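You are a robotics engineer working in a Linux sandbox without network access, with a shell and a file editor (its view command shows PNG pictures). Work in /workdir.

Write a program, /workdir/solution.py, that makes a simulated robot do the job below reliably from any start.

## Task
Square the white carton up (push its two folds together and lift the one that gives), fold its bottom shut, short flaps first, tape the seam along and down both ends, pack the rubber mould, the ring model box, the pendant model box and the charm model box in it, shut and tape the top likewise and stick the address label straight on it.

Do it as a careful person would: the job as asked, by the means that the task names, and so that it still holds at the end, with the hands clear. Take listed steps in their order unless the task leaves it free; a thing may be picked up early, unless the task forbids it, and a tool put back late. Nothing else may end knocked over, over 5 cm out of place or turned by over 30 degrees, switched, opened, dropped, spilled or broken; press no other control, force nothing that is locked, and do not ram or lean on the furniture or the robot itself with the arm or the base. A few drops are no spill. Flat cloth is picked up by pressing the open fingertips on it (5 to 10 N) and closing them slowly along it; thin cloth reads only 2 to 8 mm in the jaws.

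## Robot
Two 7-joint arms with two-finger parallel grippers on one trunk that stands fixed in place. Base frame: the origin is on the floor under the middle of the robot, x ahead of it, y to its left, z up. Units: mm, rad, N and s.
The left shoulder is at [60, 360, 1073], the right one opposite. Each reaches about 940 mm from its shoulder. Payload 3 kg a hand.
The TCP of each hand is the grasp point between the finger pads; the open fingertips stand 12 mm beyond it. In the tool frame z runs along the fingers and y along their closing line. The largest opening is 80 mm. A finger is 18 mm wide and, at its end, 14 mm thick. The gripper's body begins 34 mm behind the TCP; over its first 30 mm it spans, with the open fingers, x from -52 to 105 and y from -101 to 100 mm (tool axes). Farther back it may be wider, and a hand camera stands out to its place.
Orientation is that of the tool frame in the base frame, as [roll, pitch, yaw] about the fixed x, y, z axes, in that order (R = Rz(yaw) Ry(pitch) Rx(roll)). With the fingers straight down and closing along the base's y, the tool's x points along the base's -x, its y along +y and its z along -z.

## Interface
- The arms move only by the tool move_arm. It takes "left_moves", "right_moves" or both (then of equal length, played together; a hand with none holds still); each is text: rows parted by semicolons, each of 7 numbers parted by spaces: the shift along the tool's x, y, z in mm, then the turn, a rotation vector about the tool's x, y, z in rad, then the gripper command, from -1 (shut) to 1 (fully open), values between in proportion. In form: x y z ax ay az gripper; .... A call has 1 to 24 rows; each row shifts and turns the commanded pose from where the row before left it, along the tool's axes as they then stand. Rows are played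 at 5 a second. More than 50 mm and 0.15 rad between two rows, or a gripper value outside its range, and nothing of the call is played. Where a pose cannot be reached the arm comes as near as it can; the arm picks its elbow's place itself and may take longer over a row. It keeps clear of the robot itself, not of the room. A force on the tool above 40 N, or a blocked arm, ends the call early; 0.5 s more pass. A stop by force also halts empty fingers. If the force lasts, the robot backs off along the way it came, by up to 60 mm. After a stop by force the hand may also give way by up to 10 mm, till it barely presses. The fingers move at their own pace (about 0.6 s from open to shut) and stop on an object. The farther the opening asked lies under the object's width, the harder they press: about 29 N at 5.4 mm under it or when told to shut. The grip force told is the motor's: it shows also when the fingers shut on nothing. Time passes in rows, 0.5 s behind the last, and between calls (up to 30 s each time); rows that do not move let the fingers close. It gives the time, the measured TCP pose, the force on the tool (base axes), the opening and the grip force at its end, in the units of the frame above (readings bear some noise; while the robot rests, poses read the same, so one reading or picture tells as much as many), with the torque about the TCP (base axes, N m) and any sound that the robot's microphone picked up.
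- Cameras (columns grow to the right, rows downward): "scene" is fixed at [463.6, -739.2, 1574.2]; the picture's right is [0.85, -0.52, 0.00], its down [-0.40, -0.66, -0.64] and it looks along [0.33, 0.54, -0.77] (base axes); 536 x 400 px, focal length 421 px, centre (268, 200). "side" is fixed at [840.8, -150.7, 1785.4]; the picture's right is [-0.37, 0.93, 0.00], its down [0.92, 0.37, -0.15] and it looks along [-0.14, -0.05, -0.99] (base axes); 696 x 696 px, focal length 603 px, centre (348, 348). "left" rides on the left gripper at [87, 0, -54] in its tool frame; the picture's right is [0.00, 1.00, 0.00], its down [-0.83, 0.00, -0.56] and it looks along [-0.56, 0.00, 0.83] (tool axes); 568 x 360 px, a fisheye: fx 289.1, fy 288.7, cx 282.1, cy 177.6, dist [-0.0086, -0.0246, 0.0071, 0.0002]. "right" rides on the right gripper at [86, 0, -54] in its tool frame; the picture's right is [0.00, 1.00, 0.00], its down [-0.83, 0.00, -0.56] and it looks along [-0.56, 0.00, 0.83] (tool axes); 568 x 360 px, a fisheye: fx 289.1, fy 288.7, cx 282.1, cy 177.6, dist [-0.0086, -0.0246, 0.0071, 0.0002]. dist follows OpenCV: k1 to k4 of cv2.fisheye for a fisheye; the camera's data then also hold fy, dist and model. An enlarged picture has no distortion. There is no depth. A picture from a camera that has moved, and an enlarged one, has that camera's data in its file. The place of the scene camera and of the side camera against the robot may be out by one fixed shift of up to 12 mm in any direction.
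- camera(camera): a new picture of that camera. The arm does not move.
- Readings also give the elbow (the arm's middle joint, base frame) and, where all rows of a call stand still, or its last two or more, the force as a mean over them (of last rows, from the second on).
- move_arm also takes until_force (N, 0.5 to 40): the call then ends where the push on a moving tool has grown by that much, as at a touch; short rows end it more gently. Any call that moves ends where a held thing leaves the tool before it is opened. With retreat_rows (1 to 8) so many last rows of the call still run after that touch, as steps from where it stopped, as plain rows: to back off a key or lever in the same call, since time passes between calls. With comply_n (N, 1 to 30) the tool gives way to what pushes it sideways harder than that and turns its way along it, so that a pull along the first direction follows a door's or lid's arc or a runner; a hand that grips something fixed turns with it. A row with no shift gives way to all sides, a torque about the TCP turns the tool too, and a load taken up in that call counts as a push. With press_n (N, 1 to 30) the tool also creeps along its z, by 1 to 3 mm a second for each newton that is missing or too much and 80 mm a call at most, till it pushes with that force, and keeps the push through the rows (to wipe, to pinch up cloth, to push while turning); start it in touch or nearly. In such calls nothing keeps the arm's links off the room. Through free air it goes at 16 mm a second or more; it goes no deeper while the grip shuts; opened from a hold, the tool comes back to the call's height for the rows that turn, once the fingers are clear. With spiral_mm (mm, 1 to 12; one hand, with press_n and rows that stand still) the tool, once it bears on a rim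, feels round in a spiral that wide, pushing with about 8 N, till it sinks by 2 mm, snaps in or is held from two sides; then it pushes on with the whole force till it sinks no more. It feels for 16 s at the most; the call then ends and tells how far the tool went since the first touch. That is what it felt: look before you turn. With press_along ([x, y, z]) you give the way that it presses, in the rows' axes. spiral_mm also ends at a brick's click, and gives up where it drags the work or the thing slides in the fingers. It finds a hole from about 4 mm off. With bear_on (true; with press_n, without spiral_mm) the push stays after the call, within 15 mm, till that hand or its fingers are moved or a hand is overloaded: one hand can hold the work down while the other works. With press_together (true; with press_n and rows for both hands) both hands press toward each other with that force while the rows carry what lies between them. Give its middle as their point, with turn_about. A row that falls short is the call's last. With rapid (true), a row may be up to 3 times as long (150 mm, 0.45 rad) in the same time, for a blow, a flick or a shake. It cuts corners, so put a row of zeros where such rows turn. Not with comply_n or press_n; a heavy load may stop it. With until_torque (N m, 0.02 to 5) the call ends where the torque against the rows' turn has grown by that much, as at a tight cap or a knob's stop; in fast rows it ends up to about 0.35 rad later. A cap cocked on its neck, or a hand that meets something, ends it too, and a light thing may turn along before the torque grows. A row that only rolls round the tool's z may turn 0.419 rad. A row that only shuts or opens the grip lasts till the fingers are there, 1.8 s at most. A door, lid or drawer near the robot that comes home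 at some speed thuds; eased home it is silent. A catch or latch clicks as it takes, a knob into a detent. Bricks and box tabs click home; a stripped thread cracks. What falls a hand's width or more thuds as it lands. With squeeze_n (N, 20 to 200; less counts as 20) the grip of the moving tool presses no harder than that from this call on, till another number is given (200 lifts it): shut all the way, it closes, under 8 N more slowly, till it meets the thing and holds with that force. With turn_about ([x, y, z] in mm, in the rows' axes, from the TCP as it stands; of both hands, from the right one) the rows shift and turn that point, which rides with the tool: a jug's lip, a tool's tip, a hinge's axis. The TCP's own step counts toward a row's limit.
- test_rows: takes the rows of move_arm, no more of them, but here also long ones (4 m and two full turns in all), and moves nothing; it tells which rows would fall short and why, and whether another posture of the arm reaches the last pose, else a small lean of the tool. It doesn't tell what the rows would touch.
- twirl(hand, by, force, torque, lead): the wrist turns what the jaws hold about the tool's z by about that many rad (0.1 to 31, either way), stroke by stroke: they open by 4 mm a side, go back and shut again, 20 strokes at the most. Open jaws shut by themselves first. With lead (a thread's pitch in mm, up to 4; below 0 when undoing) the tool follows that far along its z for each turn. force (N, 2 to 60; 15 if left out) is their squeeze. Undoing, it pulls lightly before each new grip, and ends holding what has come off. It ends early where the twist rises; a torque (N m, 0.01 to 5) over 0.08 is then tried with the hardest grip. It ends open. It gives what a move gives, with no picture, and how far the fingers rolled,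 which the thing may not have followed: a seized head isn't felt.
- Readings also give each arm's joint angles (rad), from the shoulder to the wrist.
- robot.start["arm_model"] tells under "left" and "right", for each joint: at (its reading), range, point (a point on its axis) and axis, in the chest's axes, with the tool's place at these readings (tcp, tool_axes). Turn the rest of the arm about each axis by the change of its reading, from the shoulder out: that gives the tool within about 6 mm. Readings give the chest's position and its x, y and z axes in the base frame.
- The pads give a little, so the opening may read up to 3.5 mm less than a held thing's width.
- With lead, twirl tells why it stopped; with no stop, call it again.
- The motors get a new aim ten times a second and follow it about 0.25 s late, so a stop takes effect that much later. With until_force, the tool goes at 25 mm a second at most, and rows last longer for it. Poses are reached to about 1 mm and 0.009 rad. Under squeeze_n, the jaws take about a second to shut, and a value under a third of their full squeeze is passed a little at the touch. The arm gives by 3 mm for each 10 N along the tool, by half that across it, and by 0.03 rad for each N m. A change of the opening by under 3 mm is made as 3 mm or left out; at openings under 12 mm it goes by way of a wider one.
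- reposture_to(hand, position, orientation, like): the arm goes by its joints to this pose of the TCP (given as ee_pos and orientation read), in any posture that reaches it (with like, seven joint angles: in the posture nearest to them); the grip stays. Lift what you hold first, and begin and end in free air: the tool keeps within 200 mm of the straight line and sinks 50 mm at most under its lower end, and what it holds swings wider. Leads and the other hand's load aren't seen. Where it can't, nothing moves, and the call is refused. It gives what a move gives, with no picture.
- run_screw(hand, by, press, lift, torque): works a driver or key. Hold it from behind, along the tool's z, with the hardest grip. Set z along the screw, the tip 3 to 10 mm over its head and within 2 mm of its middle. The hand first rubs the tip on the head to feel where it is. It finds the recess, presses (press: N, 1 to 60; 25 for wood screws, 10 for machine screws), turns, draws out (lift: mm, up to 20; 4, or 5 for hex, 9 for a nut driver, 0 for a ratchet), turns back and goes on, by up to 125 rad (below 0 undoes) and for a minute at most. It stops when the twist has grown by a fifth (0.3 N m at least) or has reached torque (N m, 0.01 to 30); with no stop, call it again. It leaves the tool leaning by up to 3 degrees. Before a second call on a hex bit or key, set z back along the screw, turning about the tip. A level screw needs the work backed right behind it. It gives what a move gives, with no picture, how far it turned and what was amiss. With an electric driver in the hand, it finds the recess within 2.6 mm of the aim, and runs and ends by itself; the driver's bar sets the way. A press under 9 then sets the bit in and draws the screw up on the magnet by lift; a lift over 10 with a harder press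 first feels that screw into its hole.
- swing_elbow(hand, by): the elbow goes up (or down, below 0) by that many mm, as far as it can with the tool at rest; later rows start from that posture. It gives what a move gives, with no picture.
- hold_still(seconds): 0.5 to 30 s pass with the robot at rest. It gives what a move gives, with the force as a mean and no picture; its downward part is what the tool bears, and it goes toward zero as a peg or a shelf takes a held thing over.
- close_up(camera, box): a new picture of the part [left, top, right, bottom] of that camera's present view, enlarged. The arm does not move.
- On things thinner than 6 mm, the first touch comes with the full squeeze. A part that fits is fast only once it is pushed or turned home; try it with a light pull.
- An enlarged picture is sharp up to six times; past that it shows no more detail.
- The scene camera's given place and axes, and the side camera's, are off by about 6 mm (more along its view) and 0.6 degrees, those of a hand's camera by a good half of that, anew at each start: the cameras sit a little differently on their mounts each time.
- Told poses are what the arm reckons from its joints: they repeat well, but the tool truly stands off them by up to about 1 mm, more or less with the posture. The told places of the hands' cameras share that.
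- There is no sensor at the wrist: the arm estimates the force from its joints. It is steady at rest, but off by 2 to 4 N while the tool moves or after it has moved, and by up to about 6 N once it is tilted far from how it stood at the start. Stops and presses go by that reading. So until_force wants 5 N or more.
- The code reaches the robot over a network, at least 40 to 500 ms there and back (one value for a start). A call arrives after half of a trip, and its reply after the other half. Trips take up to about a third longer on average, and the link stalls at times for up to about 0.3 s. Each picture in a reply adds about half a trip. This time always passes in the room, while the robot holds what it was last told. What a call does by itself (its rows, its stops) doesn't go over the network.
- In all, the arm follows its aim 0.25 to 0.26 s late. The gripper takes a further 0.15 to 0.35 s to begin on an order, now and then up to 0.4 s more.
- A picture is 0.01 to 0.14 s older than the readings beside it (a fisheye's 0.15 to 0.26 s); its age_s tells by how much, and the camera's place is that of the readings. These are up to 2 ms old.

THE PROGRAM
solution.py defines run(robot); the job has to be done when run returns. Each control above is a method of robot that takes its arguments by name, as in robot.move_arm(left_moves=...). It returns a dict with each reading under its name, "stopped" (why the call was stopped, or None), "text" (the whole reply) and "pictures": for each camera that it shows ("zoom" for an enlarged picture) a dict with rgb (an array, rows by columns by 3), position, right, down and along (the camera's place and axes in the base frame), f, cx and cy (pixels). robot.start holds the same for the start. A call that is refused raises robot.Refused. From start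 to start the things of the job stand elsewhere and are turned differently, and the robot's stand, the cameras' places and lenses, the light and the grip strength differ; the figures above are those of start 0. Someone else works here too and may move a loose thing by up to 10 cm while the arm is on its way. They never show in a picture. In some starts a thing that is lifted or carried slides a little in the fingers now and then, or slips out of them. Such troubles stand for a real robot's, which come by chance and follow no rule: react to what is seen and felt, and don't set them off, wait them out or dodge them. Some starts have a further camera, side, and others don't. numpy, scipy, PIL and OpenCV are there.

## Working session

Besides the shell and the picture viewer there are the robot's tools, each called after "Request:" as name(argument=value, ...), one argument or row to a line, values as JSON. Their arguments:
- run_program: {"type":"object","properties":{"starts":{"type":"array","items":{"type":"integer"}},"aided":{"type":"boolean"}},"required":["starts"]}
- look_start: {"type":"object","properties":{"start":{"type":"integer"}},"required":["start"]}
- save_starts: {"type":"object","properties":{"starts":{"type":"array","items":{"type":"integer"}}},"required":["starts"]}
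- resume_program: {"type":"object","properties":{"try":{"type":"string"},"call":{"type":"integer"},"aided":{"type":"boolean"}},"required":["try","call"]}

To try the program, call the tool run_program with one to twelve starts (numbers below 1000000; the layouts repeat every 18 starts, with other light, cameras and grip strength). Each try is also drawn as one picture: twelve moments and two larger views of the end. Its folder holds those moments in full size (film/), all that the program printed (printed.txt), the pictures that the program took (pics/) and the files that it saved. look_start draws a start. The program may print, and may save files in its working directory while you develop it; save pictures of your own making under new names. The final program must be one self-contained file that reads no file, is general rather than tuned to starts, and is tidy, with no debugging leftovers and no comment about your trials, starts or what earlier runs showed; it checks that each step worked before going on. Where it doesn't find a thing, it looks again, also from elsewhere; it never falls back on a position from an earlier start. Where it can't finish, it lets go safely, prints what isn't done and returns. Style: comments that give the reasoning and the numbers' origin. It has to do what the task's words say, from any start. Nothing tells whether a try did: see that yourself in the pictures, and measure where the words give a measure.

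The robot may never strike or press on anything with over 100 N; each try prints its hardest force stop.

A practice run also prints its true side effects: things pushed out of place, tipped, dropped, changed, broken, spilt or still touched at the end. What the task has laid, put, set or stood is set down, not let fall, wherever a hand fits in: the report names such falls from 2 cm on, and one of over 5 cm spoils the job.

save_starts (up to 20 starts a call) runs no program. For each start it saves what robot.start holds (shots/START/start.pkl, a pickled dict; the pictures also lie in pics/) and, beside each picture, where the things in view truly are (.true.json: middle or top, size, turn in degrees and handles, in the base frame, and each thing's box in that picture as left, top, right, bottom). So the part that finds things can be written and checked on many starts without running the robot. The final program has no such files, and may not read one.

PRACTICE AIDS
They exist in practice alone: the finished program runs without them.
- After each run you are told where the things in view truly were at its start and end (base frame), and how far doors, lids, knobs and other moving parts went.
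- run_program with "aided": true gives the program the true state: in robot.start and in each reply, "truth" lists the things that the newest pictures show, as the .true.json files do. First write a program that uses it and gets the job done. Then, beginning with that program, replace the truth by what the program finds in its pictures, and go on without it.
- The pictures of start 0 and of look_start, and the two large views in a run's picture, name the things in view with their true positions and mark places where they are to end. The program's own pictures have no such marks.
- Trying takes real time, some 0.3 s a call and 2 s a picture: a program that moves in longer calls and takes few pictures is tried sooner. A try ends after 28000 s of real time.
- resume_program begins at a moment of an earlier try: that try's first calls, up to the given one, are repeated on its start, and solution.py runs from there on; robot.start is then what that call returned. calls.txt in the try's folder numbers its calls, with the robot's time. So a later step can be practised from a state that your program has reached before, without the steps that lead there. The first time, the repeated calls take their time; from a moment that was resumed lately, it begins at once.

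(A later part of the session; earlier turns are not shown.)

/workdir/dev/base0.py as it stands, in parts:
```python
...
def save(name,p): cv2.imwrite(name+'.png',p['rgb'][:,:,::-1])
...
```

View /workdir/tmp/m.png

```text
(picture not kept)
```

Request:
run_program(
  starts=[114,115,116,117,118,119,120,121],
)

```text
start 114: the program ran to its end; ended at 1779 s after 910 calls; force stops 0; side effects: none; picture: runs/110_start114/film.png
truly, at the start (base frame, mm): white carton middle [596.0, -206.0, 742.0], turned -80.0 degrees; rubber mould middle [567.0, 229.0, 750.0], turned -8.0 degrees; white carton inside top [554.0, -213.0, 818.0], turned -80.0 degrees; ring model box middle [508.0, 1.0, 758.0], turned -163.0 degrees; pendant model box middle [663.0, 181.0, 755.0], turned -7.0 degrees; charm model box middle [595.0, 5.0, 755.0], turned -22.0 degrees; address label middle [731.0, 45.0, 815.0], turned -99.0 degrees; white carton back wall middle [620.0, -353.0, 751.0], turned to 178.0 degrees (shut 90.0, open 0.0); white carton left wall middle [591.0, -176.0, 748.0], turned to 2.0 degrees (shut 90.0, open 0.0); white carton back bottom flap middle [535.0, -368.0, 751.0], turned to 0.0 degrees (shut 90.0, open 0.0); white carton back top flap middle [706.0, -339.0, 751.0], turned to 0.0 degrees (shut 90.0, open 0.0); white carton left bottom flap middle [509.0, -190.0, 748.0], turned to 0.0 degrees (shut 90.0, open 0.0); white carton left top flap middle [672.0, -162.0, 748.0], turned to 0.0 degrees (shut 90.0, open 0.0); white carton front bottom flap middle [510.0, -220.0, 742.0], turned to 0.0 degrees (shut 90.0, open 0.0); white carton front top flap middle [681.0, -191.0, 742.0], turned to 0.0 degrees (shut 90.0, open 0.0);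 white carton right bottom flap middle [544.0, -397.0, 744.0], turned to -0.0 degrees (shut 90.0, open 0.0)
truly, at the end (base frame, mm): white carton middle [635.0, -238.0, 790.0], turned 121.0 degrees; rubber mould middle [736.0, -176.0, 754.0], turned -59.0 degrees; white carton inside top [701.0, -199.0, 748.0], turned 121.0 degrees; ring model box middle [666.0, -218.0, 762.0], turned -149.0 degrees; pendant model box middle [729.0, -180.0, 779.0], turned 30.0 degrees; charm model box middle [668.0, -217.0, 795.0], turned 31.0 degrees; address label middle [727.0, -182.0, 840.0], turned -149.0 degrees
truly, parts that move: white carton back wall turns from 90 (shut) to 0 (open) degrees: 178 at the start, 80.3 to 178 on the way, 91 at the end; white carton left wall turns from 90 (shut) to 0 (open) degrees: 2 at the start, 2 to 99.7 on the way, 89 at the end; white carton back bottom flap turns from 90 (shut) to 0 (open) degrees: 0 at the start, -1.5 to 90.3 on the way, 89.9 at the end; white carton back top flap turns from 90 (shut) to 0 (open) degrees: 0 at the start, -0.9 to 90.3 on the way, 90.2 at the end; white carton left bottom flap turns from 90 (shut) to 0 (open) degrees: 0 at the start, 0 to 109.4 on the way, 89.7 at the end; white carton left top flap turns from 90 (shut) to 0 (open) degrees: 0 at the start, 0 to 106.9 on the way, 89.8 at the end; white carton front bottom flap turns from 90 (shut) to 0 (open) degrees: 0 at the start, -1.7 to 90.3 on the way, 89.9 at the end; white carton front top flap turns from 90 (shut) to 0 (open) degrees: 0 at the start, -1.5 to 90.3 on the way, 90.2 at the end
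Done.

start 115: the program ran to its end; ended at 1851 s after 1064 calls; force stops 0; side effects: none; picture: runs/110_start115/film.png
truly, at the start (base frame, mm): rubber mould middle [749.0, -81.0, 750.0], turned -107.0 degrees; white carton inside top [710.0, -275.0, 818.0], turned -127.0 degrees; ring model box middle [775.0, 105.0, 758.0], turned -19.0 degrees; pendant model box middle [630.0, -89.0, 755.0], turned 5.0 degrees; charm model box middle [788.0, 15.0, 755.0], turned 92.0 degrees; address label middle [896.0, -77.0, 815.0], turned -109.0 degrees; white carton back bottom flap middle [584.0, -367.0, 751.0], turned to 0.0 degrees (shut 90.0, open 0.0); white carton right bottom flap middle [569.0, -394.0, 744.0], turned to -0.0 degrees (shut 90.0, open 0.0); white carton front bottom flap middle [675.0, -248.0, 742.0], turned to 0.0 degrees (shut 90.0, open 0.0); white carton back wall middle [652.0, -420.0, 751.0], turned to 178.0 degrees (shut 90.0, open 0.0); white carton left bottom flap middle [696.0, -227.0, 748.0], turned to 0.0 degrees (shut 90.0, open 0.0); white carton right wall middle [634.0, -444.0, 744.0], turned to 2.0 degrees (shut 90.0, open 0.0); white carton left wall middle [762.0, -277.0, 748.0], turned to 2.0 degrees (shut 90.0, open 0.0); white carton back top flap middle [721.0, -472.0, 751.0], turned to 0.0 degrees (shut 90.0, open 0.0); white carton right top flap middle [700.0, -494.0, 744.0], turned to -0.0 degrees (shut 90.0, open 0.0); white carton front top flap middle [812.0, -353.0, 742.0], turned to 0.0 degrees (shut 90.0, open 0.0)
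truly, at the end (base frame, mm): white carton middle [611.0, -258.0, 790.0], turned 121.0 degrees; rubber mould middle [714.0, -200.0, 754.0], turned 121.0 degrees; white carton inside top [677.0, -219.0, 748.0], turned 121.0 degrees; ring model box middle [640.0, -241.0, 762.0], turned 120.0 degrees; pendant model box middle [707.0, -202.0, 779.0], turned -149.0 degrees; charm model box middle [638.0, -243.0, 795.0], turned -59.0 degrees; address label middle [714.0, -206.0, 840.0], turned -149.0 degrees
truly, parts that move: white carton back bottom flap turns from 90 (shut) to 0 (open) degrees: 0 at the start, 0 to 90.2 on the way, 90 at the end; white carton right bottom flap turns from 90 (shut) to 0 (open) degrees: -0 at the start, -0 to 89.9 on the way, 89.7 at the end; white carton front bottom flap turns from 90 (shut) to 0 (open) degrees: 0 at the start, 0 to 90.2 on the way, 89.9 at the end; white carton back wall turns from 90 (shut) to 0 (open) degrees: 178 at the start, 90.9 to 178 on the way, 91 at the end; white carton left bottom flap turns from 90 (shut) to 0 (open) degrees: 0 at the start, 0 to 89.9 on the way, 89.7 at the end; white carton right wall turns from 90 (shut) to 0 (open) degrees: 2 at the start, 2 to 89.1 on the way, 89 at the end; white carton left wall turns from 90 (shut) to 0 (open) degrees: 2 at the start, 2 to 89.1 on the way, 89 at the end; white carton back top flap turns from 90 (shut) to 0 (open) degrees: 0 at the start, -1.5 to 90.3 on the way, 90 at the end
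Trouble: stopped (left hand): the held thing left the tool; the commanded pose is now the measured one
Trouble: stopped in row 5 (right hand): the held thing left the tool; the commanded pose is now the measured one
Done.

start 116: the program ran to its end; ended at 1951 s after 1006 calls; force stops 0; side effects: none; picture: runs/110_start116/film.png
truly, at the start (base frame, mm): white carton middle [574.0, -265.0, 742.0], turned -105.0 degrees; rubber mould middle [511.0, -22.0, 750.0], turned -22.0 degrees; white carton inside top [533.0, -254.0, 818.0], turned -105.0 degrees; ring model box middle [541.0, 145.0, 758.0], turned -176.0 degrees; pendant model box middle [446.0, 103.0, 755.0], turned -177.0 degrees; charm model box middle [692.0, 109.0, 755.0], turned 31.0 degrees; address label middle [702.0, -20.0, 815.0], turned -111.0 degrees; label feeder middle [726.0, -29.0, 777.0], turned -111.0 degrees; white carton back wall middle [534.0, -410.0, 751.0], turned to 178.0 degrees (shut 90.0, open 0.0); white carton left wall middle [581.0, -236.0, 748.0], turned to 2.0 degrees (shut 90.0, open 0.0); white carton back bottom flap middle [451.0, -387.0, 751.0], turned to 0.0 degrees (shut 90.0, open 0.0); white carton back top flap middle [618.0, -432.0, 751.0], turned to 0.0 degrees (shut 90.0, open 0.0); white carton right wall middle [526.0, -439.0, 744.0], turned to 2.0 degrees (shut 90.0, open 0.0); white carton front bottom flap middle [490.0, -243.0, 742.0], turned to 0.0 degrees (shut 90.0, open 0.0); white carton left bottom flap middle [502.0, -214.0, 748.0], turned to 0.0 degrees (shut 90.0, open 0.0); white carton front top flap middle [657.0, -288.0, 742.0], turned to 0.0 degrees (shut 90.0, open 0.0)
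truly, at the end (base frame, mm): white carton middle [605.0, -317.0, 790.0], turned 168.0 degrees; rubber mould middle [628.0, -203.0, 754.0], turned -11.0 degrees; white carton inside top [621.0, -242.0, 748.0], turned 168.0 degrees; ring model box middle [609.0, -283.0, 762.0], turned 79.0 degrees; pendant model box middle [625.0, -206.0, 779.0], turned -101.0 degrees; charm model box middle [608.0, -280.0, 795.0], turned 79.0 degrees; address label middle [635.0, -211.0, 840.0], turned -102.0 degrees
truly, parts that move: white carton back wall turns from 90 (shut) to 0 (open) degrees: 178 at the start, 80.1 to 178 on the way, 91 at the end; white carton left wall turns from 90 (shut) to 0 (open) degrees: 2 at the start, 2 to 99.9 on the way, 89 at the end; white carton back bottom flap turns from 90 (shut) to 0 (open) degrees: 0 at the start, -1.5 to 90.3 on the way, 90 at the end; white carton back top flap turns from 90 (shut) to 0 (open) degrees: 0 at the start, -1.5 to 90.3 on the way, 90.2 at the end; white carton right wall turns from 90 (shut) to 0 (open) degrees: 2 at the start, 2 to 99.9 on the way, 89 at the end; white carton front bottom flap turns from 90 (shut) to 0 (open) degrees: 0 at the start, -1.8 to 90.3 on the way, 90 at the end; white carton left bottom flap turns from 90 (shut) to 0 (open) degrees: 0 at the start, 0 to 108.3 on the way, 89.7 at the end; white carton front top flap turns from 90 (shut) to 0 (open) degrees: 0 at the start, -1.5 to 90.3 on the way, 90.2 at the end
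Trouble: the right arm did not reach its pose
Done.

start 117: the program ran to its end; ended at 1862 s after 1006 calls; force stops 0; side effects: none; picture: runs/110_start117/film.png
truly, at the start (base frame, mm): white carton middle [493.0, -248.0, 742.0], turned -88.0 degrees; rubber mould middle [432.0, -77.0, 750.0], turned 109.0 degrees; white carton inside top [451.0, -249.0, 818.0], turned -88.0 degrees; ring model box middle [503.0, 37.0, 758.0], turned -71.0 degrees; pendant model box middle [442.0, 172.0, 755.0], turned -127.0 degrees; charm model box middle [628.0, 43.0, 755.0], turned -95.0 degrees; address label middle [681.0, -118.0, 815.0], turned -117.0 degrees; white carton back bottom flap middle [411.0, -401.0, 751.0], turned to 0.0 degrees (shut 90.0, open 0.0); white carton front bottom flap middle [406.0, -251.0, 742.0], turned to 0.0 degrees (shut 90.0, open 0.0); white carton left bottom flap middle [409.0, -221.0, 748.0], turned to 0.0 degrees (shut 90.0, open 0.0); white carton back wall middle [497.0, -398.0, 751.0], turned to 178.0 degrees (shut 90.0, open 0.0); white carton left wall middle [492.0, -218.0, 748.0], turned to 2.0 degrees (shut 90.0, open 0.0); white carton back top flap middle [584.0, -395.0, 751.0], turned to 0.0 degrees (shut 90.0, open 0.0); white carton front top flap middle [579.0, -245.0, 742.0], turned to 0.0 degrees (shut 90.0, open 0.0); white carton left top flap middle [574.0, -215.0, 748.0], turned to 0.0 degrees (shut 90.0, open 0.0); label feeder middle [704.0, -130.0, 777.0], turned -117.0 degrees
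truly, at the end (base frame, mm): white carton middle [481.0, -313.0, 790.0], turned -178.0 degrees; rubber mould middle [480.0, -195.0, 754.0], turned -179.0 degrees; white carton inside top [479.0, -236.0, 748.0], turned -178.0 degrees; ring model box middle [479.0, -281.0, 762.0], turned -87.0 degrees; pendant model box middle [476.0, -201.0, 779.0], turned -90.0 degrees; charm model box middle [477.0, -277.0, 795.0], turned -88.0 degrees; address label middle [479.0, -204.0, 840.0], turned -88.0 degrees
truly, parts that move: white carton back bottom flap turns from 90 (shut) to 0 (open) degrees: 0 at the start, -1.5 to 90.3 on the way, 90 at the end; white carton front bottom flap turns from 90 (shut) to 0 (open) degrees: 0 at the start, -2.2 to 90.3 on the way, 90 at the end; white carton left bottom flap turns from 90 (shut) to 0 (open) degrees: 0 at the start, 0 to 108.2 on the way, 89.7 at the end; white carton back wall turns from 90 (shut) to 0 (open) degrees: 178 at the start, 82.5 to 178 on the way, 91 at the end; white carton left wall turns from 90 (shut) to 0 (open) degrees: 2 at the start, 2 to 97.5 on the way, 89 at the end; white carton back top flap turns from 90 (shut) to 0 (open) degrees: 0 at the start, -1.2 to 90.3 on the way, 90.2 at the end; white carton front top flap turns from 90 (shut) to 0 (open) degrees: 0 at the start, -1.5 to 90.3 on the way, 90.2 at the end; white carton left top flap turns from 90 (shut) to 0 (open) degrees: 0 at the start, 0 to 107.2 on the way, 89.9 at the end
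Trouble: there is no room to grasp the ring model box
Done.

start 118: the program ran to its end; ended at 1714 s after 1017 calls; force stops 1, the hardest at 43 N; side effects: none; picture: runs/110_start118/film.png
truly, at the start (base frame, mm): white carton middle [652.0, -208.0, 742.0], turned -97.0 degrees; rubber mould middle [643.0, 147.0, 750.0], turned 69.0 degrees; white carton inside top [610.0, -204.0, 818.0], turned -97.0 degrees; ring model box middle [468.0, -209.0, 758.0], turned 70.0 degrees; pendant model box middle [528.0, 21.0, 755.0], turned -179.0 degrees; charm model box middle [401.0, -49.0, 755.0], turned 125.0 degrees; address label middle [665.0, -14.0, 815.0], turned -71.0 degrees; white carton back bottom flap middle [548.0, -347.0, 751.0], turned to 0.0 degrees (shut 90.0, open 0.0); white carton right bottom flap middle [549.0, -378.0, 744.0], turned to -0.0 degrees (shut 90.0, open 0.0); white carton front bottom flap middle [566.0, -198.0, 742.0], turned to 0.0 degrees (shut 90.0, open 0.0); label feeder middle [690.0, -6.0, 777.0], turned -71.0 degrees; white carton left bottom flap middle [573.0, -169.0, 748.0], turned to 0.0 degrees (shut 90.0, open 0.0); white carton back wall middle [634.0, -357.0, 751.0], turned to 178.0 degrees (shut 90.0, open 0.0); white carton right wall middle [631.0, -387.0, 744.0], turned to 2.0 degrees (shut 90.0, open 0.0); white carton left wall middle [655.0, -178.0, 748.0], turned to 2.0 degrees (shut 90.0, open 0.0); white carton back top flap middle [720.0, -367.0, 751.0], turned to 0.0 degrees (shut 90.0, open 0.0)
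truly, at the end (base frame, mm): white carton middle [596.0, -316.0, 790.0], turned -180.0 degrees; rubber mould middle [592.0, -200.0, 754.0], turned 180.0 degrees; white carton inside top [596.0, -240.0, 748.0], turned -180.0 degrees; ring model box middle [592.0, -283.0, 762.0], turned -91.0 degrees; pendant model box middle [592.0, -206.0, 779.0], turned -90.0 degrees; charm model box middle [593.0, -276.0, 795.0], turned -91.0 degrees; address label middle [604.0, -199.0, 840.0], turned -90.0 degrees
truly, parts that move: white carton back bottom flap turns from 90 (shut) to 0 (open) degrees: 0 at the start, -17.8 to 90.3 on the way, 90 at the end; white carton right bottom flap turns from 90 (shut) to 0 (open) degrees: -0 at the start, -0 to 108.8 on the way, 89.7 at the end; white carton front bottom flap turns from 90 (shut) to 0 (open) degrees: 0 at the start, -17.3 to 90.3 on the way, 90 at the end; white carton left bottom flap turns from 90 (shut) to 0 (open) degrees: 0 at the start, 0 to 109.6 on the way, 89.7 at the end; white carton back wall turns from 90 (shut) to 0 (open) degrees: 178 at the start, 79.8 to 178 on the way, 91 at the end; white carton right wall turns from 90 (shut) to 0 (open) degrees: 2 at the start, 2 to 100.2 on the way, 89 at the end; white carton left wall turns from 90 (shut) to 0 (open) degrees: 2 at the start, 2 to 100.2 on the way, 89 at the end; white carton back top flap turns from 90 (shut) to 0 (open) degrees: 0 at the start, -16.1 to 90.3 on the way, 90.2 at the end
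Trouble: stopped in row 21 (right hand): the force on the tool passed its limit at 43 N (the readings are from after the stop); the commanded pose is now the measured one
Done.

start 119: the program ran to its end; ended at 1639 s after 869 calls; force stops 0; side effects: none; picture: runs/110_start119/film.png
truly, at the start (base frame, mm): white carton middle [552.0, -180.0, 742.0], turned -96.0 degrees; rubber mould middle [607.0, -11.0, 750.0], turned 109.0 degrees; white carton inside top [510.0, -176.0, 818.0], turned -96.0 degrees; ring model box middle [544.0, 78.0, 758.0], turned -142.0 degrees; pendant model box middle [510.0, 238.0, 755.0], turned -22.0 degrees; charm model box middle [652.0, 116.0, 755.0], turned -1.0 degrees; address label middle [777.0, 49.0, 815.0], turned -83.0 degrees; white carton back top flap middle [622.0, -338.0, 751.0], turned to 0.0 degrees (shut 90.0, open 0.0); white carton back wall middle [536.0, -329.0, 751.0], turned to 178.0 degrees (shut 90.0, open 0.0); white carton back bottom flap middle [450.0, -320.0, 751.0], turned to 0.0 degrees (shut 90.0, open 0.0); red tape gun middle [712.0, -529.0, 769.0], turned 20.0 degrees; white carton front top flap middle [638.0, -189.0, 742.0], turned to 0.0 degrees (shut 90.0, open 0.0); white carton left top flap middle [637.0, -159.0, 748.0], turned to 0.0 degrees (shut 90.0, open 0.0); white carton left wall middle [555.0, -150.0, 748.0], turned to 2.0 degrees (shut 90.0, open 0.0); white carton front bottom flap middle [466.0, -171.0, 742.0], turned to 0.0 degrees (shut 90.0, open 0.0); label feeder middle [803.0, 52.0, 777.0], turned -83.0 degrees
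truly, at the end (base frame, mm): white carton middle [632.0, -215.0, 790.0], turned 121.0 degrees; rubber mould middle [735.0, -157.0, 754.0], turned -58.0 degrees; white carton inside top [698.0, -176.0, 748.0], turned 121.0 degrees; ring model box middle [659.0, -196.0, 762.0], turned 30.0 degrees; pendant model box middle [729.0, -159.0, 779.0], turned -149.0 degrees; charm model box middle [665.0, -194.0, 795.0], turned -149.0 degrees; address label middle [727.0, -164.0, 840.0], turned -150.0 degrees
truly, parts that move: white carton back top flap turns from 90 (shut) to 0 (open) degrees: 0 at the start, -1.5 to 90.2 on the way, 90.1 at the end; white carton back wall turns from 90 (shut) to 0 (open) degrees: 178 at the start, 80 to 178 on the way, 91.1 at the end; white carton back bottom flap turns from 90 (shut) to 0 (open) degrees: 0 at the start, -1.5 to 90.3 on the way, 90 at the end; white carton front top flap turns from 90 (shut) to 0 (open) degrees: 0 at the start, -1.4 to 90.3 on the way, 90 at the end; white carton left top flap turns from 90 (shut) to 0 (open) degrees: 0 at the start, 0 to 106.8 on the way, 89.7 at the end; white carton left wall turns from 90 (shut) to 0 (open) degrees: 2 at the start, 2 to 100 on the way, 88.9 at the end; white carton front bottom flap turns from 90 (shut) to 0 (open) degrees: 0 at the start, -1.6 to 90.3 on the way, 90 at the end; white carton left bottom flap turns from 90 (shut) to 0 (open) degrees: 0 at the start, 0 to 112 on the way, 89.7 at the end
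Done.

start 120: the program ran to its end; ended at 1598 s after 960 calls; force stops 0; side effects: none; picture: runs/110_start120/film.png
truly, at the start (base frame, mm): white carton middle [692.0, -215.0, 742.0], turned -100.0 degrees; rubber mould middle [679.0, 213.0, 750.0], turned -100.0 degrees; white carton inside top [651.0, -208.0, 818.0], turned -100.0 degrees; ring model box middle [583.0, 108.0, 758.0], turned -157.0 degrees; pendant model box middle [572.0, 256.0, 755.0], turned 173.0 degrees; charm model box middle [625.0, -21.0, 755.0], turned -6.0 degrees; address label middle [688.0, 95.0, 815.0], turned -96.0 degrees; white carton front bottom flap middle [607.0, -201.0, 742.0], turned to 0.0 degrees (shut 90.0, open 0.0); white carton left bottom flap middle [616.0, -172.0, 748.0], turned to 0.0 degrees (shut 90.0, open 0.0); white carton back bottom flap middle [581.0, -348.0, 751.0], turned to 0.0 degrees (shut 90.0, open 0.0); white carton left wall middle [698.0, -186.0, 748.0], turned to 2.0 degrees (shut 90.0, open 0.0); white carton back wall middle [666.0, -363.0, 751.0], turned to 178.0 degrees (shut 90.0, open 0.0); white carton left top flap middle [779.0, -200.0, 748.0], turned to 0.0 degrees (shut 90.0, open 0.0); label feeder middle [714.0, 93.0, 777.0], turned -96.0 degrees; white carton front top flap middle [777.0, -230.0, 742.0], turned to 0.0 degrees (shut 90.0, open 0.0); white carton back top flap middle [751.0, -378.0, 751.0], turned to 0.0 degrees (shut 90.0, open 0.0)
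truly, at the end (base frame, mm): white carton middle [593.0, -233.0, 790.0], turned 168.0 degrees; rubber mould middle [616.0, -117.0, 754.0], turned -12.0 degrees; ring model box middle [595.0, -196.0, 762.0], turned -102.0 degrees; pendant model box middle [617.0, -112.0, 779.0], turned 168.0 degrees; charm model box middle [599.0, -192.0, 795.0], turned -102.0 degrees; address label middle [619.0, -124.0, 840.0], turned -101.0 degrees
truly, parts that move: white carton front bottom flap turns from 90 (shut) to 0 (open) degrees: 0 at the start, -1.7 to 90.3 on the way, 90 at the end; white carton left bottom flap turns from 90 (shut) to 0 (open) degrees: 0 at the start, 0 to 105.1 on the way, 89.7 at the end; white carton back bottom flap turns from 90 (shut) to 0 (open) degrees: 0 at the start, -2.2 to 90.3 on the way, 90 at the end; white carton left wall turns from 90 (shut) to 0 (open) degrees: 2 at the start, 2 to 99 on the way, 89 at the end; white carton back wall turns from 90 (shut) to 0 (open) degrees: 178 at the start, 81 to 178 on the way, 91 at the end; white carton left top flap turns from 90 (shut) to 0 (open) degrees: 0 at the start, 0 to 107.2 on the way, 89.9 at the end; white carton front top flap turns from 90 (shut) to 0 (open) degrees: 0 at the start, -1.4 to 90.3 on the way, 90.2 at the end; white carton back top flap turns from 90 (shut) to 0 (open) degrees: 0 at the start, -1.1 to 90.3 on the way, 90.2 at the end
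Done.

start 121: the program ran to its end; ended at 1669 s after 936 calls; force stops 0; side effects: none; picture: runs/110_start121/film.png
truly, at the start (base frame, mm): white carton middle [541.0, -111.0, 742.0], turned -96.0 degrees; rubber mould middle [510.0, 80.0, 750.0], turned 19.0 degrees; white carton inside top [500.0, -107.0, 818.0], turned -96.0 degrees; ring model box middle [417.0, 76.0, 758.0], turned 2.0 degrees; pendant model box middle [506.0, 281.0, 755.0], turned 59.0 degrees; charm model box middle [623.0, 258.0, 755.0], turned -105.0 degrees; address label middle [719.0, 113.0, 815.0], turned -61.0 degrees; white carton left top flap middle [626.0, -90.0, 748.0], turned to 0.0 degrees (shut 90.0, open 0.0); white carton front top flap middle [627.0, -120.0, 742.0], turned to 0.0 degrees (shut 90.0, open 0.0); white carton back top flap middle [612.0, -269.0, 751.0], turned to 0.0 degrees (shut 90.0, open 0.0); white carton left wall middle [544.0, -81.0, 748.0], turned to 2.0 degrees (shut 90.0, open 0.0); white carton back wall middle [526.0, -261.0, 751.0], turned to 178.0 degrees (shut 90.0, open 0.0); white carton right top flap middle [605.0, -299.0, 744.0], turned to -0.0 degrees (shut 90.0, open 0.0); white carton right wall middle [523.0, -291.0, 744.0], turned to 2.0 degrees (shut 90.0, open 0.0); white carton left bottom flap middle [462.0, -73.0, 748.0], turned to 0.0 degrees (shut 90.0, open 0.0); white carton front bottom flap middle [456.0, -103.0, 742.0], turned to 0.0 degrees (shut 90.0, open 0.0)
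truly, at the end (base frame, mm): white carton middle [593.0, -236.0, 790.0], turned -180.0 degrees; rubber mould middle [595.0, -120.0, 754.0], turned -180.0 degrees; white carton inside top [593.0, -159.0, 748.0], turned -180.0 degrees; ring model box middle [589.0, -202.0, 762.0], turned 91.0 degrees; pendant model box middle [593.0, -123.0, 779.0], turned 91.0 degrees; charm model box middle [590.0, -199.0, 795.0], turned -89.0 degrees; address label middle [599.0, -125.0, 840.0], turned -90.0 degrees
truly, parts that move: white carton left top flap turns from 90 (shut) to 0 (open) degrees: 0 at the start, 0 to 106.4 on the way, 89.9 at the end; white carton front top flap turns from 90 (shut) to 0 (open) degrees: 0 at the start, -1.5 to 90.3 on the way, 90.2 at the end; white carton back top flap turns from 90 (shut) to 0 (open) degrees: 0 at the start, -1.4 to 90.3 on the way, 90.2 at the end; white carton left wall turns from 90 (shut) to 0 (open) degrees: 2 at the start, 2 to 98.4 on the way, 88.9 at the end; white carton back wall turns from 90 (shut) to 0 (open) degrees: 178 at the start, 81.6 to 178 on the way, 91.1 at the end; white carton right top flap turns from 90 (shut) to 0 (open) degrees: -0 at the start, -0.4 to 108.3 on the way, 89.9 at the end; white carton right wall turns from 90 (shut) to 0 (open) degrees: 2 at the start, 2 to 98.4 on the way, 88.9 at the end; white carton left bottom flap turns from 90 (shut) to 0 (open) degrees: 0 at the start, 0 to 112.2 on the way, 89.7 at the end
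Done.
```

```bash
cd /workdir; ls runs/110_start114 runs/110_start114/film; ls runs/110_start114/pics | tail -12; cat dev/pm.py; cat dev/calls.py
```

```text
runs/110_start114:
calls.txt
film
film.png
pics
printed.txt
solution.py

runs/110_start114/film:
00_0s.png
01_44s.png
02_106s.png
03_177s.png
04_277s.png
05_418s.png
06_638s.png
07_838s.png
08_1033s.png
09_1297s.png
10_1517s.png
11_1779s.png
886_right.json
886_right.png
892_right.json
892_right.png
901_left.json
901_left.png
906_left.json
906_left.png
916_right.json
916_right.png
966_right.json
966_right.png
import sys,glob
from PIL import Image, ImageDraw
run=sys.argv[1]; ns=[int(a) for a in sys.argv[2:]]
W,H=568,360
m=Image.new('RGB',(W*3,H*((len(ns)+2)//3)))
for i,n in enumerate(ns):
    f=glob.glob('runs/%s/pics/%03d_*.png'%(run,n))[0]
    im=Image.open(f).convert('RGB')
    ImageDraw.Draw(im).text((5,5),f.split('/')[-1],fill=(255,255,0))
    m.paste(im,(W*(i%3),H*(i//3)))
m.save('tmp/m.png')
import sys,glob
run,a,b=sys.argv[1],int(sys.argv[2]),int(sys.argv[3])
C=[l.split() for l in open('runs/%s/calls.txt'%run)]
P=sorted(int(f.split('/')[-1].split('_')[0]) for f in glob.glob('runs/%s/pics/*.png'%run)); P=[p for p in P if p]
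cam=[i for i,c in enumerate(C) if c[3]=='camera']; m=dict(zip(P,cam)); inv=dict(zip(cam,P))
print('call',m[a]+1,' '.join('%s%.1f'%({'m':'','r':'r','c':'[%s]'%inv.get(i),'h':'h'}[C[i][3][0]],float(C[i][1])-float(C[i-1][1])) for i in range(m[a],m[b]+1)))
```

View /workdir/runs/110_start118/film.png

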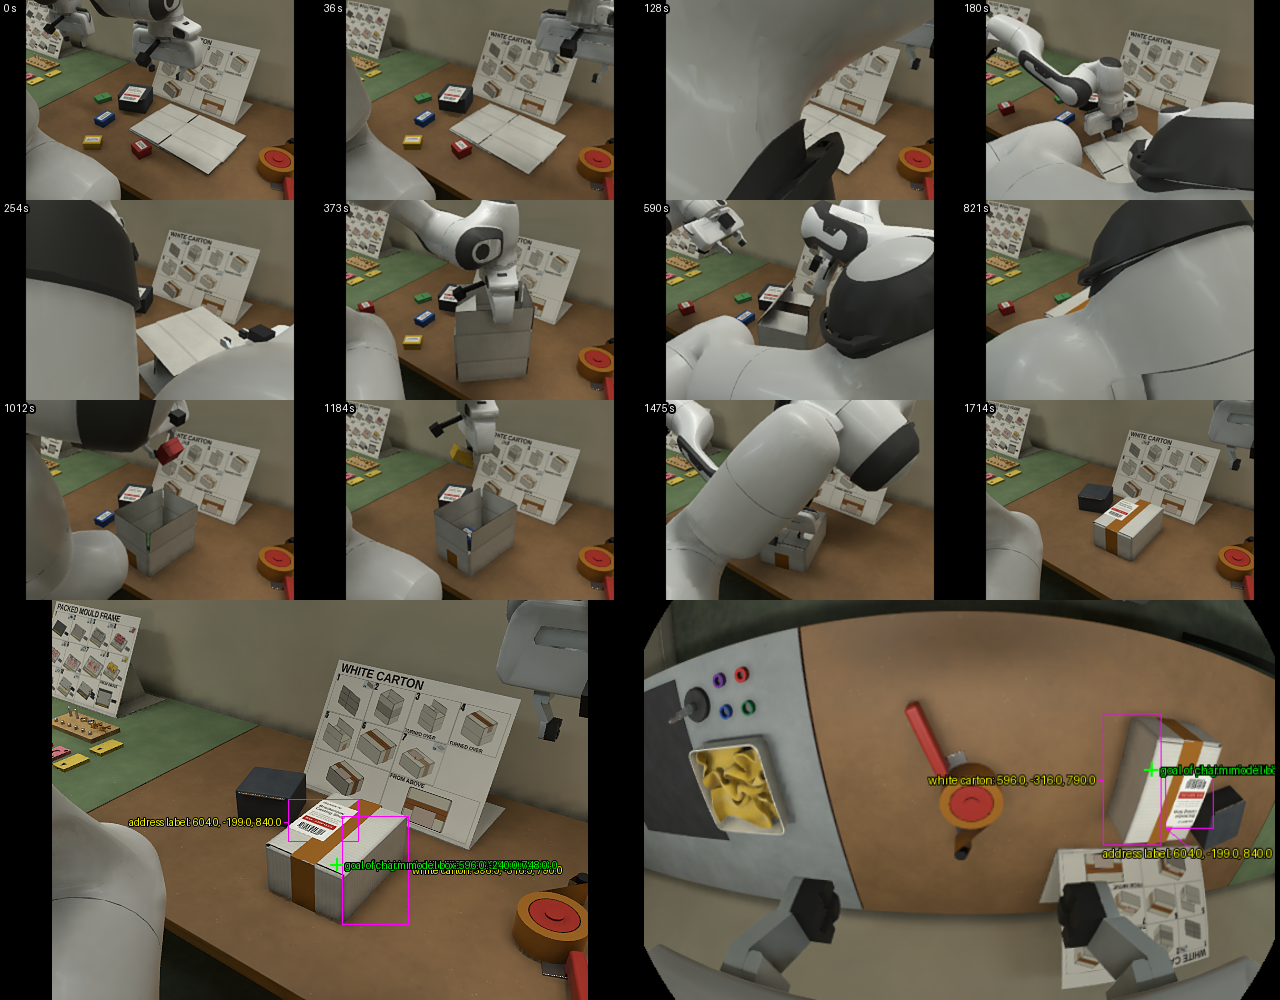

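```bash
cd /workdir && cat > dev/ends.py <<'P'
import sys,glob
from PIL import Image, ImageDraw
runs=sorted(glob.glob('runs/%s_start*'%sys.argv[1]))
m=Image.new('RGB',(536*3,400*((len(runs)+2)//3)))
for i,r in enumerate(runs):
    im=Image.open(sorted(glob.glob(r+'/film/*.png'))[-1]).convert('RGB').resize((536,400))
    ImageDraw.Draw(im).text((5,5),r,fill=(255,255,0))
    m.paste(im,(536*(i%3),400*(i//3)))
m.save('tmp/m.png')
P
python3 dev/ends.py 110; for r in runs/110_start*; do echo $r $(ls $r/pics/*.png | xargs -n1 basename | sort -n | tail -12); done
```

```text
runs/110_start114 847_right.png 851_left.png 858_right.png 862_right.png 869_left.png 876_right.png 886_right.png 892_right.png 901_left.png 906_left.png 916_right.png 966_right.png
runs/110_start115 1006_right.png 1011_left.png 1018_right.png 1021_right.png 1027_left.png 1034_right.png 1043_right.png 1049_right.png 1059_left.png 1064_left.png 1071_right.png 1121_right.png
runs/110_start116 946_right.png 951_left.png 959_right.png 963_right.png 969_left.png 976_right.png 984_right.png 990_right.png 999_left.png 1004_left.png 1012_right.png 1065_right.png
runs/110_start117 950_right.png 955_left.png 961_right.png 965_right.png 972_left.png 981_right.png 990_right.png 996_right.png 1004_left.png 1009_left.png 1017_right.png 1065_right.png
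runs/110_start118 956_right.png 960_left.png 969_right.png 973_right.png 979_left.png 986_right.png 994_right.png 1000_right.png 1008_left.png 1013_left.png 1022_right.png 1071_right.png
runs/110_start119 806_right.png 810_left.png 817_right.png 820_right.png 827_left.png 834_right.png 843_right.png 849_right.png 857_left.png 862_left.png 872_right.png 924_right.png
runs/110_start120 898_right.png 902_left.png 908_right.png 911_right.png 917_left.png 925_right.png 933_right.png 939_right.png 948_left.png 953_left.png 961_right.png 1014_right.png
runs/110_start121 879_right.png 883_right.png 889_left.png 897_right.png 905_right.png 908_right.png 915_right.png 921_right.png 929_left.png 934_left.png 942_right.png 992_right.png
```

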